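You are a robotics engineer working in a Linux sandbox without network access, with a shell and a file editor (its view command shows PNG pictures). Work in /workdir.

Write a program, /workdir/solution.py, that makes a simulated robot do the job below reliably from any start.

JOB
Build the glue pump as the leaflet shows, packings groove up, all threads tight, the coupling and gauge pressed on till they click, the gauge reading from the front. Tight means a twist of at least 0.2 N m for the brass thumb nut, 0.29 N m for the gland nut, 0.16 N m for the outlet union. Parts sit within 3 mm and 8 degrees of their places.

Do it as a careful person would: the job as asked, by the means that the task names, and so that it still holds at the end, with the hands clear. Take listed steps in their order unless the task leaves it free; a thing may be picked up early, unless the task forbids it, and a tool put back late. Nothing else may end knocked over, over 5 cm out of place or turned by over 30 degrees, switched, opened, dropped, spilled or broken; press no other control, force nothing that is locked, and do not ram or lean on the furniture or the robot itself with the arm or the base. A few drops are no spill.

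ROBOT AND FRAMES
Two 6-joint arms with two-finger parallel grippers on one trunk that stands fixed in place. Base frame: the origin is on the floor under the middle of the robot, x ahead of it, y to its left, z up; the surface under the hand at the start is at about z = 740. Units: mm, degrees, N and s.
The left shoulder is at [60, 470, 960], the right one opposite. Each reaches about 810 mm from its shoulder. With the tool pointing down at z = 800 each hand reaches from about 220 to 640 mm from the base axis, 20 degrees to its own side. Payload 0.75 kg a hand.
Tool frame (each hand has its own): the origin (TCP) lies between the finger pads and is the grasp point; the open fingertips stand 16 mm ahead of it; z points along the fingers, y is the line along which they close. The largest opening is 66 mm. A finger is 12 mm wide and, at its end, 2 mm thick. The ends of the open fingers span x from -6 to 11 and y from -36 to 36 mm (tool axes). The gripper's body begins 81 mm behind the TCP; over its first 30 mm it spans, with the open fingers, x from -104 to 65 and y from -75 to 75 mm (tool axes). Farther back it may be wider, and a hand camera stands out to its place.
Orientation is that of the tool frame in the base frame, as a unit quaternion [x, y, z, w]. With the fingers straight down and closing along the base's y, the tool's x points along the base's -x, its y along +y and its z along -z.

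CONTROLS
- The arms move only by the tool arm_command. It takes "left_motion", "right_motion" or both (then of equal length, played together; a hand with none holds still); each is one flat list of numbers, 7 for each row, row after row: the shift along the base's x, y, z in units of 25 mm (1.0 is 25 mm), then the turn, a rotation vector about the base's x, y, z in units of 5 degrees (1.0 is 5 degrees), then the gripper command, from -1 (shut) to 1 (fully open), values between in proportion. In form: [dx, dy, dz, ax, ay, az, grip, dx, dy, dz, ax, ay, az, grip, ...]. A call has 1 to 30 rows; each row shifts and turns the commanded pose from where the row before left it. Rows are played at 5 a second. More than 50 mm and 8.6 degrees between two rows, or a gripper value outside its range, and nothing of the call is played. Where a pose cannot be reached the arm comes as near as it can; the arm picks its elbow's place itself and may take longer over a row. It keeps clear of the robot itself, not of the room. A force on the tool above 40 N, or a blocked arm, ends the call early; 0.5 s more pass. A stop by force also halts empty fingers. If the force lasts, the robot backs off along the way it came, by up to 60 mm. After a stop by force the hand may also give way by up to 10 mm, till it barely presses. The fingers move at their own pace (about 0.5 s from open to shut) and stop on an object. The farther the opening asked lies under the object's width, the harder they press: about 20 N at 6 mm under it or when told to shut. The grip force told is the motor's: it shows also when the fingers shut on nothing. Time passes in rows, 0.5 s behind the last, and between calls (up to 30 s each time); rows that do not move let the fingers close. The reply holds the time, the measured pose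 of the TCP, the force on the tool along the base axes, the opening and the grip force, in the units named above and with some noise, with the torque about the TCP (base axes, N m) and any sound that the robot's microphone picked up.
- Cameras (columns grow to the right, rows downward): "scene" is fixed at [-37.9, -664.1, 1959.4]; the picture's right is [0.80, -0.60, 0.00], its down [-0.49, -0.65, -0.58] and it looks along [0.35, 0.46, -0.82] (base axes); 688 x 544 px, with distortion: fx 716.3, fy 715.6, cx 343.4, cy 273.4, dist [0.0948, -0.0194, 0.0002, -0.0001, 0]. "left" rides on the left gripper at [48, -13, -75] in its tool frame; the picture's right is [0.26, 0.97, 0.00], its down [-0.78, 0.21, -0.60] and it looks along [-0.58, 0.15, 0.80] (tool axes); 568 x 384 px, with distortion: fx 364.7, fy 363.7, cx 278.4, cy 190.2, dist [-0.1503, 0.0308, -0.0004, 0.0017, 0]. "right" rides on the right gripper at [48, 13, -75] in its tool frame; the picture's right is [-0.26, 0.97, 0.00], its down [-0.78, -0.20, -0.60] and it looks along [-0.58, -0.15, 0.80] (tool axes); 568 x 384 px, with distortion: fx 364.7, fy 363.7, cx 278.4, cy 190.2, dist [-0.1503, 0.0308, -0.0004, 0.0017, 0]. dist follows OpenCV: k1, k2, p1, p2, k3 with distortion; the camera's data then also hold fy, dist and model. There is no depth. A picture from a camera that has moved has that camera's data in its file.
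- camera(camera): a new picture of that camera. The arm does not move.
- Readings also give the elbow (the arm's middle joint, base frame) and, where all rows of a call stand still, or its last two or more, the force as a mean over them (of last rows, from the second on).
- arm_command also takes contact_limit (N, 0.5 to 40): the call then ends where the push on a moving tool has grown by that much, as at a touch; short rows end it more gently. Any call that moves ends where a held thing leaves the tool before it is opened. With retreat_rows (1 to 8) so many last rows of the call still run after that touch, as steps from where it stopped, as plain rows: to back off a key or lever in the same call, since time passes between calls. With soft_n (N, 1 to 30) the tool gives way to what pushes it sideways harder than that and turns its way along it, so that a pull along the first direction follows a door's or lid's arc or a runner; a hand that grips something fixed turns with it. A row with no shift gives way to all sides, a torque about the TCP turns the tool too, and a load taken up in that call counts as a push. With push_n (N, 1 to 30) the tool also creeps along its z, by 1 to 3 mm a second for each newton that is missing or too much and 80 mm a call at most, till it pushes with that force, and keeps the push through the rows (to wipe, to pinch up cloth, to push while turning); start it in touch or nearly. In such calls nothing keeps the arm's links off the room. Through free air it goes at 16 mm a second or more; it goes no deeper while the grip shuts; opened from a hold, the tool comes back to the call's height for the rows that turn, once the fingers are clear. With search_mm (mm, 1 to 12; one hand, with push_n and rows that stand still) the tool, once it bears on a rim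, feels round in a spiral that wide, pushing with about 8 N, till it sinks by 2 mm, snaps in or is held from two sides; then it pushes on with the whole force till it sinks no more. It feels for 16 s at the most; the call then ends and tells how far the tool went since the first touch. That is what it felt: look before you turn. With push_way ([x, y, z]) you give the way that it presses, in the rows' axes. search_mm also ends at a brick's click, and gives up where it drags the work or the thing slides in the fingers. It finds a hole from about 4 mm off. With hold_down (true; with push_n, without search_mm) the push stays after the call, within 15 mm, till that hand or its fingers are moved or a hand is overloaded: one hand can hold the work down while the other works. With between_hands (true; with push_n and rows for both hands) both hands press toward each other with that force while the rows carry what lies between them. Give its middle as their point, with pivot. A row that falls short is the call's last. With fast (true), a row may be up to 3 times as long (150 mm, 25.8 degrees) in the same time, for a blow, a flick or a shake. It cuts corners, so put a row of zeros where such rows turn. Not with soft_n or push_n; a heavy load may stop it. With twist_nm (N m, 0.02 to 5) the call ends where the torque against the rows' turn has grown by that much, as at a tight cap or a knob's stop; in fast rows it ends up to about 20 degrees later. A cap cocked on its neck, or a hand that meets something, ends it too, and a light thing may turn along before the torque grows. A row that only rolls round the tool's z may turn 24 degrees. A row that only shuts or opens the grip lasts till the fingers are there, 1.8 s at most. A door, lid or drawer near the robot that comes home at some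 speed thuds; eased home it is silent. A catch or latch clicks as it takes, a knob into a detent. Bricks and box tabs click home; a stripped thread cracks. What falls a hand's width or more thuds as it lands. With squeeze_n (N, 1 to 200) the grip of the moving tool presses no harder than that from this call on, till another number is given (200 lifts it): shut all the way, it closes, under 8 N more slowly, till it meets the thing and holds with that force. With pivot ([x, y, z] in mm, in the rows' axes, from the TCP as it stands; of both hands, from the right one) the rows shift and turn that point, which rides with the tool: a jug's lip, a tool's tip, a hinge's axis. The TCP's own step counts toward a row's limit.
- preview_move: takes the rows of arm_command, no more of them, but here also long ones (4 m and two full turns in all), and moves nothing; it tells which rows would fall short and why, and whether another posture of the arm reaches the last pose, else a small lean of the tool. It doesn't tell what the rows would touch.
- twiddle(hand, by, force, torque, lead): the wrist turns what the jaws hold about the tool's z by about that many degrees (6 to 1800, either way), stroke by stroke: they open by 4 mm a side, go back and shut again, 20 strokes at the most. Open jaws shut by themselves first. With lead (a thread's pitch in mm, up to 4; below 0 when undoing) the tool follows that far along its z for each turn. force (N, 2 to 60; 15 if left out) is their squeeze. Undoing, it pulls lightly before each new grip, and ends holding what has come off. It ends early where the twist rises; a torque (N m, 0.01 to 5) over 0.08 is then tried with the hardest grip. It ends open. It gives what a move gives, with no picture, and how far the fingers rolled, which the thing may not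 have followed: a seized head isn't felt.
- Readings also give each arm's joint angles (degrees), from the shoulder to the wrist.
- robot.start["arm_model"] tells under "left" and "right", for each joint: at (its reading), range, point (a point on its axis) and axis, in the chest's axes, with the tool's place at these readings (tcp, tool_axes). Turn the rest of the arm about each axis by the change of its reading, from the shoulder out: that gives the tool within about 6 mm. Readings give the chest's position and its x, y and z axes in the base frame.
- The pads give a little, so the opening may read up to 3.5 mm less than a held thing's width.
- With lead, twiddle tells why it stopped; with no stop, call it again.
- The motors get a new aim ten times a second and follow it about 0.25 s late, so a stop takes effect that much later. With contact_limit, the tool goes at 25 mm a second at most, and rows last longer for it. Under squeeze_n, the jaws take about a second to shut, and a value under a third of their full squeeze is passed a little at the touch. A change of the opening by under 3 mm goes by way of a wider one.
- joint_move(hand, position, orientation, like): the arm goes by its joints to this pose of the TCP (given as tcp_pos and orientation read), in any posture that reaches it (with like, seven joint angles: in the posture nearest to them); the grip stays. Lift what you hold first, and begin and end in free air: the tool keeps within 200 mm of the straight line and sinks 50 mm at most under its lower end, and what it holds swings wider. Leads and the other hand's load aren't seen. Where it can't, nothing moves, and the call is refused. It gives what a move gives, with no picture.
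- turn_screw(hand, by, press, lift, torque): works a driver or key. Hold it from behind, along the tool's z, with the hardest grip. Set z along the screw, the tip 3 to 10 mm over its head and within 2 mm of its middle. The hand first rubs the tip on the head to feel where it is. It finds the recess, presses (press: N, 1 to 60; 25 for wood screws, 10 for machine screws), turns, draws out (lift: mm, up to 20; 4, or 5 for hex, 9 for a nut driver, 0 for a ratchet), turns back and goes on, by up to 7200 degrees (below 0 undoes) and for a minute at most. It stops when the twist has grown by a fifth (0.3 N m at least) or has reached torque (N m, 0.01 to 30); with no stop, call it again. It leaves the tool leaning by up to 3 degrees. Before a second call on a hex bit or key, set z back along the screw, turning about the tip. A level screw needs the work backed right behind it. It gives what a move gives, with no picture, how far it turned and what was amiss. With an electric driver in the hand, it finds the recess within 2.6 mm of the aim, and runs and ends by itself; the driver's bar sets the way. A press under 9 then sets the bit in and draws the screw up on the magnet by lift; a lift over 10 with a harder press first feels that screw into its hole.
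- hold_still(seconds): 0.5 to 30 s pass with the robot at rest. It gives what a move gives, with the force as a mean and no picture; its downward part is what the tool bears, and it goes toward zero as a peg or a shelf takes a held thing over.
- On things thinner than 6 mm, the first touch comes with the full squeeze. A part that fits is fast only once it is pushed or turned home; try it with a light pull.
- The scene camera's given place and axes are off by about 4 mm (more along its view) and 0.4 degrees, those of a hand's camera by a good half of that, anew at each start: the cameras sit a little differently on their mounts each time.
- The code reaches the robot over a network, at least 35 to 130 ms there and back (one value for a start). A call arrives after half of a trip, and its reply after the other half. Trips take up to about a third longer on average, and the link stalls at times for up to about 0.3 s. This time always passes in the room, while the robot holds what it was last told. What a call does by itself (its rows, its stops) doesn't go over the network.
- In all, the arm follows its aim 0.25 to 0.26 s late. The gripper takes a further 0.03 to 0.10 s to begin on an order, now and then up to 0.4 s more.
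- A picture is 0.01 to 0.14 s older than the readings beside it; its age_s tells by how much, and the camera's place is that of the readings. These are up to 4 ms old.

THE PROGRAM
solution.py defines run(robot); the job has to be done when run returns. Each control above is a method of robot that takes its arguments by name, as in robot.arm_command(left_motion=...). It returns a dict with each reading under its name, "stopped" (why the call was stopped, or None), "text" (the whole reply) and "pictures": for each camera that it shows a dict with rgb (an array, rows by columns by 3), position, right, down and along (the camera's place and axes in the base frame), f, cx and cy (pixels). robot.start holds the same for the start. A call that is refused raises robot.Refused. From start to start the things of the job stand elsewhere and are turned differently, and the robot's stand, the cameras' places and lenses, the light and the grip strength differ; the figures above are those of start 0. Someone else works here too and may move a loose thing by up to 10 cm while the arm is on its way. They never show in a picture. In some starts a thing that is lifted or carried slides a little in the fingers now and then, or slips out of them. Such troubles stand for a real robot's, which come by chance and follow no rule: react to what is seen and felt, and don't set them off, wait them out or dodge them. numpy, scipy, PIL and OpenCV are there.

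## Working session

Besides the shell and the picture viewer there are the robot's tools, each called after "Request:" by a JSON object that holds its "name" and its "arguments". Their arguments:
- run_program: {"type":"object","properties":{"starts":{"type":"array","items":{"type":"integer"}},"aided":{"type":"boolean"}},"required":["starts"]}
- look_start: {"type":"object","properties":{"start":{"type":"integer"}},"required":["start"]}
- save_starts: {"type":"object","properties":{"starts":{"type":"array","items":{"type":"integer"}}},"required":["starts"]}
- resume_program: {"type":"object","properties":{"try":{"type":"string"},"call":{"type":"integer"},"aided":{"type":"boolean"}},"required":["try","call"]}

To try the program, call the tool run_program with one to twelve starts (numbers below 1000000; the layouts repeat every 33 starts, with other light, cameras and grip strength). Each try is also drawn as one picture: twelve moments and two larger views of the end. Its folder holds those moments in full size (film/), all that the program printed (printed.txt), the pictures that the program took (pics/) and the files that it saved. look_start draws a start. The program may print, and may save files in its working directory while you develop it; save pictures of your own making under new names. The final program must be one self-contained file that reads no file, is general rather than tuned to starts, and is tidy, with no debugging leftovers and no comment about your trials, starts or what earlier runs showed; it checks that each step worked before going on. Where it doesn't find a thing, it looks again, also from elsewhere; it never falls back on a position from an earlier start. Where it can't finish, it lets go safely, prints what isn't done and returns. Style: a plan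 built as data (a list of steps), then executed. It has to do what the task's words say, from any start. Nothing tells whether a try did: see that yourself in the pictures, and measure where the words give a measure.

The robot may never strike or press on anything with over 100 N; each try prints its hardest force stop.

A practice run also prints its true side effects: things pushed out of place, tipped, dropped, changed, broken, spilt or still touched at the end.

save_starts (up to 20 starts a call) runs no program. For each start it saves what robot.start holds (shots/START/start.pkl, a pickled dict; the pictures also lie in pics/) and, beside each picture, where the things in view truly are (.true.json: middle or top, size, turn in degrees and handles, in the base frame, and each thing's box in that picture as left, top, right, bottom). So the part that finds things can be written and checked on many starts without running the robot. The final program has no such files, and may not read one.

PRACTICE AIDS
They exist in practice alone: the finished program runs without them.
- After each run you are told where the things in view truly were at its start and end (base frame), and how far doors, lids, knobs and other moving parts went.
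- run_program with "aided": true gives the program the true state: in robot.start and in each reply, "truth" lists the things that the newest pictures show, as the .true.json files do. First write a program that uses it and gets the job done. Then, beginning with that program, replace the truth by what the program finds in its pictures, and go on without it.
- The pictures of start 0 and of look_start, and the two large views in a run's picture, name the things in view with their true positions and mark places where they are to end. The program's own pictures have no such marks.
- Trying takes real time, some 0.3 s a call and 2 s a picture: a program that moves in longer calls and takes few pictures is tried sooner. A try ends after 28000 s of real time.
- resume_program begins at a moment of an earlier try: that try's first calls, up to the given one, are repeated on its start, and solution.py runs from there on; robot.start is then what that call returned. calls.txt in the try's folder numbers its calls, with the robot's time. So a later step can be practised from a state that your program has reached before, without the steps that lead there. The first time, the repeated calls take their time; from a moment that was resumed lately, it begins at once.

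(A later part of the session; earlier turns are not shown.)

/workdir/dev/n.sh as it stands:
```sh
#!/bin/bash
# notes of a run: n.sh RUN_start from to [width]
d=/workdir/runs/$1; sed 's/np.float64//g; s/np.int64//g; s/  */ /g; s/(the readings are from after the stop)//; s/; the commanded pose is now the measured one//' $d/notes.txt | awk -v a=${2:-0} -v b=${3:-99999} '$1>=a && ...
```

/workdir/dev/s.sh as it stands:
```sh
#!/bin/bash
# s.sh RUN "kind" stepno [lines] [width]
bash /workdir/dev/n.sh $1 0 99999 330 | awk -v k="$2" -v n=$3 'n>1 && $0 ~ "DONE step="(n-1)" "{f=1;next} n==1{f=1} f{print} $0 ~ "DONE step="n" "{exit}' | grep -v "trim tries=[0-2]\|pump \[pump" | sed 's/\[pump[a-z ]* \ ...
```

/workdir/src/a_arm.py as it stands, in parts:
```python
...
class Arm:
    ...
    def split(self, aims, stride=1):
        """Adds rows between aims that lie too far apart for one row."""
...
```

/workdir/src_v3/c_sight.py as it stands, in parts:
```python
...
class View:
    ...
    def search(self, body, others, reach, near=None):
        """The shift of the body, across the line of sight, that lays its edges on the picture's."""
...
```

```bash
cd /workdir; for s in 35 51 60 1 4 6 9 11 16 57 26 31; do echo -n "$s: "; grep -h " trim " runs/036_start$s/notes.txt | python3 -c "
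import sys,re,numpy as np
T=[(int(m[1]),np.hypot(float(m[2]),float(m[3]))) for m in (re.search(r'tries=(\d) miss=\[\s*(\S+)\s+(\S+?)\]',l) for l in sys.stdin)]
T=np.array(T); print(np.bincount(T[:,0].astype(int),minlength=8), 'miss at 7:',T[T[:,0]==7,1].round(1))"; done; bash dev/n.sh 036_start11 1250 1276 200 | grep "trim\|descend"; tail -3 runs/036_start11/follow.txt | sed 's/.*sag/sag/'; awk '$1>=1262 && $1<=1276' runs/036_start11/follow.txt | cut -c1-330
```

```text
35: [21 11 11  9  3  2  4  5] miss at 7: [1.1 0.5 0.2 0.1 1.3]
51: [6 4 5 0 2 0 1 2] miss at 7: [0.2 1.3]
60: [22 10  9  6  1  2  3  8] miss at 7: [1.  0.9 0.5 0.9 0.4 1.5 0.8 1.3]
1: [15 12 11  9  4  2  4  7] miss at 7: [1.3 1.  0.4 1.3 0.6 0.4 1.1]
4: [15  8 15 10  4  3  4 10] miss at 7: [1.6 2.7 0.5 1.2 1.  1.1 1.6 1.6 1.1 1. ]
6: [ 8 14  5  2  2  1  0  3] miss at 7: [1.5 0.6 0.9]
9: [24 17 10  5  3  3  3  7] miss at 7: [0.4 0.3 1.5 1.5 1.  0.1 0.8]
11: [15 14  9  9  5  1  4 11] miss at 7: [1.8 1.3 1.2 0.9 1.3 0.9 0.4 1.2 2.2 0.9 5.4]
16: [ 4  7  9  7  2  4  2 11] miss at 7: [0.5 0.5 2.1 0.8 0.5 0.1 0.3 0.3 1.4 0.3 0.9]
57: [15 14 11  9  3  2  1  8] miss at 7: [0.9 0.6 0.3 0.6 0.9 0.6 0.7 1.1]
26: [29 14 11  5  5  1  1  9] miss at 7: [2.5 1.1 1.1 1.3 1.5 0.5 0.6 0.8 0.9]
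31: [10  8 10 14  1  2  3  8] miss at 7: [2.  1.2 3.  0.4 0.9 1.3 1.6 1.1]
1259 trim tries=7 miss=[-0.9 -0.0]
1261 descend tries=2 owed=1.14 miss=[ 0.2 -0.6 -0.0]
1267 descend tries=1 owed=-1.99 miss=[-5.5 -1.5 -1.2]
1275 trim tries=7 miss=[4.9 2.3]
sag=-0.09,-1.11,-0.48,0.17,0.03,-0.07 fr=0.07,1.11,0.30,0.17,0.21,0.14 q=30.83,34.64,85.81,11.51,59.99,92.80
sag=-0.10,-0.93,-0.62,0.19,0.01,-0.08 fr=0.07,1.12,0.29,0.18,0.22,0.15 q=32.94,33.58,82.21,10.71,64.11,96.20
sag=0.06,-0.90,-0.34,0.05,-0.21,0.17 fr=0.04,1.10,0.39,0.25,0.11,0.09 q=11.65,-20.23,113.82,-2.66,88.06,-6.30
1263 r n4 want=0.00,-5.41,-0.22,-2.25,4.87,3.62 daim=0.00,-7.41,0.07,-2.51,4.30,4.07 got=0.02,-5.37,0.02,-2.50,3.85,4.30 lead=-0.54,-2.22,0.63,1.07,0.40,-1.57 sag=-0.57,-1.85,0.84,1.15,-0.23,-1.31 fr=0.20,1.18,0.18,0.11,0.49,0.09 q=27.38,18.18,125.19,32.29,53.55,-139.30
1264 r n18 want=13.57,30.80,-64.27,-12.58,-8.46,104.90 daim=13.73,32.11,-63.87,-12.39,-9.59,105.07 got=13.04,31.54,-65.54,-12.38,-6.79,104.50 lead=0.15,-1.66,2.29,1.06,-2.39,-1.00 sag=-0.29,-2.26,1.40,1.04,-0.78,-1.09 fr=0.34,1.02,0.48,0.06,0.50,0.09 q=40.43,49.72,59.65,19.91,46.76,-34.80
1266 r n2 want=1.10,2.47,-5.08,-2.96,3.73,3.51 daim=1.01,2.51,-6.46,-3.04,5.84,3.51 got=0.96,2.90,-6.71,-2.72,5.87,3.30 lead=0.20,-2.05,2.55,0.74,-2.42,-0.79 sag=-0.24,-2.39,1.83,0.94,-1.22,-1.00 fr=0.35,0.97,0.10,0.15,0.12,0.17 q=41.39,52.63,52.94,17.19,52.63,-31.50
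1268 r n1 want=-0.26,1.35,-2.66,-0.12,1.33,0.09 daim=-0.88,1.61,-3.55,-0.47,2.88,0.35 got=-0.71,1.91,-3.97,-0.01,2.98,-0.10 lead=-0.14,-2.42,3.04,0.67,-2.76,-0.64 sag=-0.05,-2.51,2.08,0.91,-1.47,-0.95 fr=0.17,0.92,0.10,0.18,0.06,0.21 q=40.84,55.56,48.89,17.21,55.77,-31.30
1270 r n1 want=-0.19,2.41,-4.75,-0.30,2.31,0.49 daim=-0.28,3.10,-6.65,-0.20,4.55,0.79 got=-0.27,2.79,-5.95,-0.29,3.45,0.30 lead=-0.14,-2.49,3.18,0.72,-2.56,-0.55 sag=-0.03,-2.58,2.26,0.91,-1.66,-0.91 fr=0.15,0.90,0.10,0.18,0.06,0.24 q=40.57,58.73,42.10,18.22,61.79,-30.60
1273 r n1 want=0.07,3.05,-6.05,-0.36,2.89,0.89 daim=0.26,3.87,-8.18,-0.66,4.74,1.36 got=0.08,4.10,-8.70,-0.31,4.59,1.20 lead=0.11,-3.31,4.82,0.68,-3.31,-0.99 sag=-0.03,-2.78,2.44,0.90,-1.83,-0.97 fr=0.15,0.84,0.10,0.18,0.06,0.20 q=40.57,63.43,32.28,17.69,69.26,-28.80
1275 r n1 want=-0.14,3.51,-7.00,-0.23,3.43,0.74 daim=-0.43,5.16,-10.50,0.07,5.54,1.06 got=-0.11,5.29,-11.62,-0.10,5.87,1.00 lead=-0.22,-4.40,6.95,0.59,-4.22,-1.03 sag=-0.04,-2.99,2.63,0.87,-2.02,-1.02 fr=0.16,0.77,0.10,0.20,0.06,0.17 q=40.48,69.67,19.65,17.50,77.54,-27.70
```

```bash
cd /workdir; awk '$2=="r"' runs/036_start11/follow.txt | sed 's/want=.*lead=/lead=/; s/fr=[^ ]*//' | awk 'NR%5==0' | cut -c1-170; grep -v "arm_command {} t=[0-9.]* *$\|camera" runs/036_start11/replies.txt | grep -v "squeeze_n\|fast\|twist_nm\|joints allow" | cut -c1-200 | head -20
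```

```text
31 r n10 lead=0.06,-0.31,-0.72,0.15,0.33,0.13 sag=0.02,-1.32,-0.29,-0.11,0.02,0.12  q=55.30,19.55,76.10,9.60,95.67,40.50
41 r n11 lead=0.13,-0.31,-0.60,-0.01,0.09,-0.16 sag=-0.00,-1.21,-0.34,0.06,-0.02,0.00  q=3.16,26.65,64.66,-10.31,99.82,-42.50
292 r n4 lead=-0.07,-3.20,-0.27,0.13,-0.28,0.03 sag=-0.03,-1.68,-0.01,0.02,-0.42,0.06  q=38.45,46.94,72.61,4.31,39.80,-2.90
299 r n22 lead=-0.41,-1.53,0.37,0.21,-0.12,-0.50 sag=-0.15,-1.37,0.07,-0.03,-0.15,-0.14  q=10.92,-19.21,113.40,3.31,85.61,-4.80
663 r n3 lead=-0.06,-3.43,0.44,-0.08,-0.81,-0.04 sag=-0.09,-1.78,0.32,-0.14,-0.49,0.07  q=51.53,43.30,59.59,-2.19,50.69,7.80
793 r n4 lead=-0.20,-2.18,0.34,-0.26,-0.88,-0.13 sag=-0.25,-1.82,0.53,-0.22,-0.77,-0.14  q=13.34,14.57,130.50,4.41,36.11,2.70
888 r n14 lead=0.14,-0.71,1.37,-0.46,-1.44,0.31 sag=-0.14,-2.15,0.87,-0.34,-0.92,-0.09  q=29.50,14.44,128.31,3.80,38.33,-1.80
900 r n2 lead=0.21,-3.46,1.21,-0.16,-1.33,-0.01 sag=0.04,-2.42,1.17,-0.27,-1.31,-0.12  q=61.10,34.53,93.50,4.30,52.29,0.60
947 r n8 lead=0.45,-1.28,1.59,-0.26,-1.95,0.28 sag=-0.03,-2.51,1.48,-0.30,-1.63,0.07  q=61.09,36.93,93.07,3.50,50.97,0.40
1087 r n4 lead=0.49,-0.84,1.67,-0.43,-2.22,0.67 sag=0.15,-2.51,1.45,-0.37,-1.50,0.27  q=53.99,22.41,115.41,3.50,43.01,3.10
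1152 r n17 lead=0.52,-2.30,3.48,-0.45,-3.06,0.65 sag=0.08,-3.11,1.88,-0.46,-1.96,0.21  q=64.59,57.12,44.78,3.70,78.27,13.80
1172 r n1 lead=0.29,-1.59,1.91,-0.23,-2.23,0.45 sag=0.15,-2.45,2.21,-0.53,-2.29,0.43  q=44.56,50.94,62.78,4.89,38.60,-14.50
1190 r n2 lead=-0.08,-3.93,0.66,0.71,-0.07,-0.47 sag=0.11,-2.00,1.58,-0.30,-2.05,0.34  q=43.86,54.97,43.52,1.19,58.64,-151.70
1202 r n6 lead=0.14,-1.60,2.81,0.68,-2.78,-0.55 sag=0.04,-2.66,2.61,0.21,-2.35,-0.13  q=43.13,49.02,63.38,11.61,40.18,-17.60
1218 r n5 lead=-0.17,-3.72,0.78,0.81,0.10,-0.54 sag=-0.06,-2.20,1.97,0.48,-2.18,-0.18  q=44.17,54.40,44.88,2.99,58.28,-152.80
1231 r n4 lead=0.03,-4.15,1.76,0.44,-2.05,-0.38 sag=-0.04,-2.33,1.93,0.52,-2.14,-0.29  q=42.62,50.46,59.53,12.50,43.94,-16.90
1246 r n5 lead=0.04,-4.74,2.47,0.35,-2.31,-0.36 sag=-0.01,-2.35,1.85,0.49,-2.07,-0.33  q=42.49,46.90,52.01,12.20,55.61,-14.80
1254 r n1 lead=-0.40,-2.14,1.05,1.09,-0.04,-1.13 sag=-0.57,-1.82,0.97,1.04,-0.68,-1.12  q=27.24,17.94,124.70,33.32,54.54,-143.80
1270 r n1 lead=-0.14,-2.49,3.18,0.72,-2.56,-0.55 sag=-0.03,-2.58,2.26,0.91,-1.66,-0.91  q=40.57,58.73,42.10,18.22,61.79,-30.60
1284 r n5 lead=0.06,-3.57,-0.27,0.11,-0.41,0.02 sag=-0.04,-2.70,2.34,0.54,-1.67,-0.66  q=59.86,55.68,39.11,7.59,57.02,-9.00
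1295 r n24 lead=-0.22,-0.38,-0.57,0.07,-0.04,-0.09 sag=-0.04,-1.60,1.13,0.01,-0.61,-0.14  q=24.20,45.29,66.97,3.80,68.98,5.70
1308 r n14 lead=0.12,-0.43,-0.51,0.04,0.13,0.02 sag=-0.05,-1.64,-0.28,0.07,0.07,-0.13  q=64.87,42.22,81.30,1.39,43.19,5.20
1 joint_move {'hand': 'left', 'position': [377.04081955120705, 179.98287798464463, 993.2560459693457], 'like': [42.4, 15.1, 0.0, 85.0, 0.2, 80.6, 42.2], 'orientation': [0.0005887559342182915, 0.999967
2 joint_move {'hand': 'right', 'position': [390.94645589935914, -149.34624952174184, 972.7789042783002], 'like': [44.0, 21.9, 0.0, 78.9, 0.1, 79.9, 43.9], 'orientation': [-0.000535122064764655, 0.9999
505 joint_move {'hand': 'left', 'position': [533.0864069503389, 103.39034957509338, 920.1486993590628], 'like': [42.0, 47.0, 0.0, 47.9, -13.1, 74.9, 41.7], 'orientation': [0.020430439760089097, 0.9879
622 joint_move {'hand': 'left', 'position': [443.41207568916684, 122.50091506267671, 918.7635107396047], 'like': [43.3, 34.7, 0.0, 68.8, -2.8, 76.5, -13.6], 'orientation': [0.48071781380608913, 0.8763
764 joint_move {'hand': 'left', 'position': [467.80134195351775, 24.542825464405098, 975.3332876156888], 'like': [52.2, 48.1, 0.0, 36.1, -14.5, 84.7, 47.4], 'orientation': [0.03760463451028112, 0.9844
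825 joint_move {'hand': 'left', 'position': [474.8765189294294, 82.88644580966887, 976.6179339121298], 'like': [42.8, 31.4, 0.0, 65.4, 0.6, 65.5, -5.8], 'orientation': [0.4028500025069913, 0.899067454
1066 joint_move {'hand': 'left', 'position': [479.52788247284843, 84.40389830687256, 945.025965375743], 'like': [43.5, 34.5, 0.0, 66.1, -2.8, 64.1, -2.4], 'orientation': [0.39194630357805227, 0.906964
1281 joint_move {'hand': 'right', 'position': [498.81540290090084, -17.771889910117892, 885.0231895799632], 'like': [40.1, 57.8, 0.0, 37.1, 18.5, 74.0, -29.7], 'orientation': [-0.5405830610019341, 0.8
```

```bash
cd /workdir; awk '$2=="r"' runs/036_start11/follow.txt | sed 's/daim=.*lead=/lead=/; s/fr=[^ ]*//; s/sag=[^ ]*//' | awk '$1>=39 && $1<=805' | cut -c1-170; for s in 35 51 60 1 4 6 9 11 16 57 26 31; do echo -n "$s "; for a in l r; do awk -v a=$a '$2==a' runs/036_start$s/follow.txt | sed 's/.*sag=//; s/ fr.*//' | python3 -c "
import sys,numpy as np; np.set_printoptions(precision=1,suppress=True); A=np.array([[float(x) for x in l.split(',')] for l in sys.stdin]); d=A-A[:8].mean(0); print(d[abs(d).argmax(0),range(6)],end=' ')"; done; echo; done
```

```text
39 r n8 want=-3.40,-19.64,24.25,-10.21,-0.03,-47.73 lead=-0.12,-1.73,-0.05,-0.21,0.36,-0.07   q=-0.77,0.75,101.38,4.12,87.32,23.70
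41 r n11 want=3.92,25.82,-36.25,-14.23,12.16,-66.29 lead=0.13,-0.31,-0.60,-0.01,0.09,-0.16   q=3.16,26.65,64.66,-10.31,99.82,-42.50
43 r n8 want=16.53,-11.12,16.56,9.01,-31.45,47.46 lead=0.08,-2.33,0.02,0.09,-0.27,0.19   q=19.73,15.83,81.22,-1.19,68.40,4.90
45 r n8 want=-8.40,-35.34,32.67,1.19,17.26,-8.62 lead=-0.19,-1.11,-0.30,0.13,0.57,0.06   q=11.38,-19.87,114.22,-0.01,85.29,-3.90
282 r n15 want=27.31,76.80,-67.84,3.49,-7.90,1.67 lead=0.06,-0.67,0.48,0.19,-0.37,-0.11   q=38.72,57.23,45.69,3.41,77.57,-1.90
284 r n9 want=-0.15,-9.50,26.66,0.59,-38.94,-0.79 lead=-0.12,-0.33,0.10,-0.22,-0.76,0.24   q=38.51,47.50,72.65,4.40,39.04,-3.10
292 r n4 want=0.00,-3.49,-0.07,-0.10,3.55,0.12 lead=-0.07,-3.20,-0.27,0.13,-0.28,0.03   q=38.45,46.94,72.61,4.31,39.80,-2.90
293 r n2 want=0.00,-0.83,-0.10,-0.02,0.93,0.02 lead=-0.07,-3.16,-0.30,0.04,-0.30,-0.05   q=38.45,46.14,72.52,4.31,40.80,-2.80
294 r n22 want=29.10,-2.60,9.44,-21.86,26.58,129.87 lead=0.14,-0.24,0.02,-0.56,-0.37,0.41   q=67.48,43.25,82.22,-17.01,67.14,126.80
297 r n3 want=0.00,-2.19,0.03,0.35,2.01,-0.86 lead=0.00,-2.45,-0.23,0.10,0.15,-0.18   q=67.55,42.16,82.74,-17.62,67.05,126.40
298 r n2 want=0.00,-0.95,-0.08,0.16,0.96,-0.40 lead=-0.02,-2.42,-0.41,-0.09,0.31,-0.22   q=67.57,40.65,82.76,-17.32,67.49,126.20
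299 r n22 want=-56.93,-59.61,30.91,20.79,18.50,-131.48 lead=-0.41,-1.53,0.37,0.21,-0.12,-0.50   q=10.92,-19.21,113.40,3.31,85.61,-4.80
641 r n15 want=26.60,60.82,-37.15,0.21,-22.79,71.38 lead=0.17,-0.34,0.27,0.01,-0.52,0.02   q=37.39,41.73,76.31,3.70,63.13,66.70
643 r n9 want=8.58,1.09,8.50,-37.21,-11.06,31.65 lead=0.13,-0.66,0.58,-0.51,-0.50,0.28   q=46.01,43.19,84.51,-33.31,52.10,98.10
647 r n4 want=0.00,-3.82,0.11,1.78,2.96,-2.86 lead=0.07,-2.97,0.55,-0.29,-0.31,0.23   q=46.05,41.28,84.70,-32.42,53.71,94.70
648 r n15 want=5.28,0.52,-23.39,31.42,-4.84,-87.16 lead=0.17,-0.88,0.74,0.01,-0.81,-0.03   q=51.30,42.05,61.07,-1.50,49.19,7.80
663 r n3 want=-0.00,-0.99,-1.36,0.21,2.34,-0.32 lead=-0.06,-3.43,0.44,-0.08,-0.81,-0.04   q=51.53,43.30,59.59,-2.19,50.69,7.80
664 r n2 want=-0.00,-0.79,-1.54,0.18,2.32,-0.29 lead=-0.05,-3.21,-0.02,0.01,-0.39,-0.21   q=51.52,42.45,58.08,-2.09,53.07,7.70
665 r n15 want=-40.88,-61.41,55.58,5.57,32.93,-12.98 lead=-0.52,-1.82,0.71,-0.03,-0.04,-0.60   q=10.83,-18.91,113.59,3.43,85.70,-4.70
786 r n18 want=3.34,28.71,22.46,0.06,-50.83,7.95 lead=-0.18,-0.16,0.72,-0.34,-0.80,0.04   q=14.47,9.73,136.03,3.79,35.10,3.20
788 r n5 want=-0.81,7.39,-5.02,-0.31,-2.53,-0.46 lead=-0.28,-0.14,0.68,-0.22,-1.05,-0.08   q=13.41,17.03,131.04,3.41,32.86,2.30
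793 r n4 want=0.00,-5.85,-0.30,-0.18,6.15,0.21 lead=-0.20,-2.18,0.34,-0.26,-0.88,-0.13   q=13.34,14.57,130.50,4.41,36.11,2.70
794 r n12 want=45.79,23.60,-40.00,-0.94,15.93,-4.49 lead=0.32,-0.60,0.46,-0.28,-0.94,0.07   q=58.68,38.18,90.77,3.49,52.05,-2.10
797 r n3 want=0.00,-2.17,-0.07,-0.04,2.24,0.06 lead=0.10,-3.06,0.65,-0.24,-0.84,0.15   q=58.71,37.69,90.10,4.70,52.71,-2.20
798 r n2 want=0.00,-1.27,-0.15,-0.02,1.42,0.04 lead=0.13,-3.09,0.55,-0.26,-0.59,0.10   q=58.69,36.48,89.67,4.70,54.09,-2.20
799 r n15 want=-48.05,-55.43,23.99,-1.22,31.90,-3.08 lead=-0.43,-1.91,0.76,-0.19,-0.39,-0.57   q=10.79,-18.92,113.42,3.39,85.75,-4.80
35 [-0.3 -0.7 -1.3  0.2  0.7  0.5] [-0.7 -1.1  1.5 -0.4 -0.8  0.6] 
51 [-0.3 -0.8  0.7 -0.2 -0.4 -0.4] [-0.2 -0.5  0.6  0.3 -0.3  0.5] 
60 [-0.2  0.8 -1.1  0.4 -0.5 -0.4] [-0.3 -1.   0.6 -0.5 -0.6  0.7] 
1 [ 0.5  0.8 -1.1 -0.4  0.6  0.7] [ 0.4  1.1 -2.3 -0.3 -0.7  1.2] 
4 [-0.4  0.9 -2.  -0.4  0.9 -0.9] [ 0.3 -1.1  0.8  0.6  0.6  0.9] 
6 [ 0.3 -0.6  1.1 -0.4 -0.6 -0.7] [ 0.4 -0.7 -0.5 -0.4  0.6  0.6] 
9 [-0.3 -0.9  1.   0.3 -0.6  0.6] [-0.7 -1.2  0.9  0.5  0.8 -0.7] 
11 [-0.2 -0.7  1.1  0.3 -0.6 -0.4] [-0.6 -1.9  3.  -1.3 -2.4 -1.4] 
16 [-0.2 -0.7 -1.1  0.4 -0.6 -0.5] [ 0.3 -1.6 -1.4  0.3  0.6 -0.6] 
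57 [-0.4 -0.8 -1.5 -0.4  0.6  0.5] [ 0.4 -0.8  0.9 -0.8 -0.6  1.1] 
26 [-0.4 -0.8 -1.  -0.3  0.7 -0.3] [ 0.3 -0.6 -1.4  1.   1.   1.3] 
31 [ 0.8 -0.6  1.3  1.  -0.8 -0.7] [-0.3 -0.7  1.2  0.4 -0.8 -0.6] 
```

```bash
cd /workdir; bash dev/s.sh 036_start6 x 8 200 170 | grep -v "trim\|descend" | awk 'NR<16 || /TROUBLE|inspect|search|turn |prove/ {print; next} {last=$0; n++; if (n%6==0) print}' | head -50;  bash dev/s.sh 036_start6 x 9 200 190 | grep -v "trim\|descend" | head -50
```

```text
249 plan kind=thumb nut arm=right lean=22 cost=26.66 relay=None
252 pick s0.71 v1.00 moved=[0.3 0.2 0.0] yaw=0.00 tilt=0.00 truth=nut(485,-140,7 t0 y36) #36
261 grip opening=25.80 force=33.00 miss=[-1.6 -0.3 -0.7]
264 held s0.79 v0.72 moved=[-0.5 0.3 0.3] tilt=[-0.3 -1.2 1.0] #37
275 hover d=[-0.4 -0.8 -0.7] F=[3.9 4.7 3.9] op=25.70
276 sunk d=[-0.9 -0.8 -3.7] F=[ -8.3 -11.3 0.9] op=25.70
277 down d=[-0.8 -0.4 0.5] F=[18.0 25.1 -1.4] op=25.70
279 strokes cost=72.07 arm=left lean=15 first=380 last=240
283 inspect s0.73 v0.96 Ps0.00 d=[-0.2 0.4 7.7] tilt=1.27 =nut(434,26,122 t0 y50) #40
289 stroke turned=70.08 stopped=False op=25.30 d=[ 0.4 0.7 -0.1] c=[ 0.8 -0.1 -0.8] tw=0.15
293 stroke turned=210.41 stopped=False op=25.30 d=[-0.8 -1.4 -1.1] c=[ 0.6 0.1 -1.2] tw=0.11
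297 stroke turned=350.52 stopped=False op=25.70 d=[ 0.8 1.4 -3.5] c=[ 0.8 -0.2 -1.7] tw=0.11
301 stroke turned=491.04 stopped=False op=25.80 d=[-0.7 -1.1 -1.0] c=[ 0.7 -0.1 -2.2] tw=0.12
305 stroke turned=631.70 stopped=False op=25.30 d=[0.1 0.1 1.9] c=[ 0.6 -0.4 -2.6] tw=0.12
309 stroke turned=771.79 stopped=False op=25.30 d=[-0.2 -0.4 1.3] c=[ 0.4 -0.5 -3.1] tw=0.11
333 stroke turned=1613.75 stopped=False op=25.30 d=[-0.2 -0.4 0.6] c=[ 0.3 -0.3 -5.9] tw=0.11
354 inspect s0.70 v0.98 Ps0.00 d=[-0.9 -0.3 1.1] tilt=1.27 =nut(434,25,114 t0 y34) #42
364 prove rolled=10.11 op=25.30 fr=0.35 tw=[0.05, 0.08, 0.27, 0.33]
370 inspect s0.72 v0.98 Ps0.00 d=[-0.8 -0.3 0.8] tilt=1.30 =nut(434,25,114 t0 y32) #44
370 plan kind=thumb nut arm=right lean=0 cost=1.52 relay=[310.0 -30.0 740.0]
374 pick s0.71 v1.00 moved=[0.2 0.3 0.0] yaw=0.00 tilt=0.00 truth=nut(368,-148,7 t0 y93) #45
380 grip opening=25.70 force=33.50 miss=[ 0.5 0.5 -0.8]
386 plan kind=thumb nut arm=left lean=15 cost=18.07 relay=None
389 pick s0.68 v1.00 moved=[0.0 0.3 0.0] yaw=0.00 tilt=0.00 truth=nut(315,-29,7 t0 y113) #46
392 grip opening=25.80 force=33.40 miss=[-0.9 -0.1 0.5]
395 held s0.74 v0.72 moved=[-1.0 0.2 -0.6] tilt=[ 0.1 -1.3 -0.2] #47
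399 hover d=[ 0.6 -0.2 3.7] F=[-7.2 7.7 1.2] op=25.80
400 sunk d=[ 0.5 -0.8 -1.1] F=[-3.9 3.5 3.4] op=25.80
402 wiggled d=[-0.8 0.3 -6.4] F=[-15.4 13.0 2.6] op=25.80
404 strokes cost=66.34 arm=left lean=15 first=370 last=270
407 inspect s0.71 v0.95 Ps0.00 d=[-0.5 0.2 8.0] tilt=1.64 =nut(513,88,122 t0 y151) #50
416 stroke turned=50.16 stopped=False op=25.20 d=[ 0.0 3.4 -2.7] c=[ 0.7 0.5 -1.0] tw=0.07
420 stroke turned=150.78 stopped=False op=25.80 d=[-0.0 -2.4 2.1] c=[ 0.3 0.3 -1.3] tw=0.11
424 stroke turned=251.29 stopped=False op=25.30 d=[0.0 0.0 2.1] c=[ 0.4 0.3 -1.7] tw=0.10
428 stroke turned=351.49 stopped=False op=25.70 d=[ 0.0 0.8 -0.1] c=[ 0.7 0.2 -2.0] tw=0.08
432 stroke turned=451.57 stopped=False op=25.80 d=[ 0.0 -0.4 -0.1] c=[ 0.3 0.2 -2.3] tw=0.11
436 stroke turned=551.42 stopped=False op=25.30 d=[ 0.0 -0.9 0.1] c=[ 0.2 0.5 -2.7] tw=0.10
440 stroke turned=651.27 stopped=False op=25.70 d=[ 0.0 2.0 -0.3] c=[ 0.8 0.7 -3.0] tw=0.07
444 stroke turned=751.46 stopped=False op=25.80 d=[ 0.0 -0.9 -0.6] c=[ 0.5 0.6 -3.3] tw=0.09
448 stroke turned=851.38 stopped=False op=25.30 d=[ 0.0 0.4 -0.2] c=[ 0.6 0.5 -3.7] tw=0.09
452 stroke turned=951.57 stopped=False op=25.80 d=[0.0 0.7 0.9] c=[ 0.6 0.7 -4.0] tw=0.08
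456 stroke turned=1051.73 stopped=False op=25.80 d=[ 0.0 0.4 -0.6] c=[ 0.6 0.6 -4.3] tw=0.06
460 stroke turned=1151.68 stopped=False op=25.30 d=[ 0.0 -1.2 -0.5] c=[ 0.4 0.7 -4.7] tw=0.10
464 stroke turned=1251.71 stopped=False op=25.30 d=[ 0.0 0.5 -2.7] c=[ 0.4 0.7 -5.0] tw=0.12
468 stroke turned=1352.03 stopped=False op=25.80 d=[ 0.0 1.0 -0.4] c=[ 0.7 0.9 -5.3] tw=0.09
472 stroke turned=1452.30 stopped=False op=25.70 d=[ 0.0 -1.0 -0.4] c=[ 0.8 0.8 -5.7] tw=0.07
476 stroke turned=1552.46 stopped=False op=25.30 d=[ 0.0 -2.0 0.0] c=[ 0.5 0.6 -6.0] tw=0.09
480 stroke turned=1652.40 stopped=False op=25.80 d=[ 0.0 -0.4 1.4] c=[ 0.7 0.7 -6.3] tw=0.15
484 stroke turned=1752.41 stopped=False op=25.30 d=[ 0.0 -0.5 -0.2] c=[ 0.6 1.0 -6.7] tw=0.11
488 stroke turned=1852.32 stopped=False op=25.30 d=[0.0 0.6 0.0] c=[ 0.6 0.7 -7.0] tw=0.07
492 stroke turned=1952.51 stopped=False op=25.80 d=[ 0.0 -0.3 2.5] c=[ 0.7 0.4 -7.3] tw=-0.04
494 TROUBLE why=the left arm was stopped: stopped in row 6 (left hand): the arm was blocked (hand on something outside)
495 strokes cost=91.45 arm=left lean=8 first=370 last=260
498 inspect s0.10 v1.00 Ps0.00 d=[0.1 0.0 1.0] tilt=0.18 =nut(505,85,115 t0 y13) #52
500 inspect s0.08 v1.00 Ps0.00 d=[0.1 0.1 0.7] tilt=0.36 =nut(505,85,115 t0 y13) #54
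502 inspect s0.13 v1.00 Ps0.00 d=[ 0.2 -0.0 -0.6] tilt=0.15 =nut(505,85,115 t0 y13) #56
502 TROUBLE why=it is not in its place
505 search s0.36 v0.85 ev=[4] #57
507 search s0.41 v0.82 [thumb nut [ 401.8 -101.9 753.7] s0.50 v0.53] ev=[5, 5] #58
509 search s0.43 v0.80 ev=[7] #59
511 search s0.46 v0.73 ev=[6] #60
511 turn kind=thumb nut cost=10000.00 tilt=92.00 to=None
511 IMPASSE why=no hand can stand the thumb nut up again
512 plan kind=small ball arm=right lean=0 cost=4.04 relay=[290.0 -10.0 740.0]
514 pick s0.61 v1.00 moved=[ 1.5 0.4 -0.0] yaw=-0.08 tilt=0.00 truth=ball(339,-91,7 t0 y-165) #61
519 grip opening=12.20 force=33.10 miss=[0.5 0.8 0.3]
525 plan kind=small ball arm=left lean=8 cost=5.76 relay=None
528 pick s0.45 v1.00 moved=[-0.8 -1.3 -0.0] yaw=0.01 tilt=0.00 truth=ball(294,-10,7 t3 y-155) #62
533 grip opening=12.20 force=33.30 miss=[-0.1 -0.1 -0.7]
```

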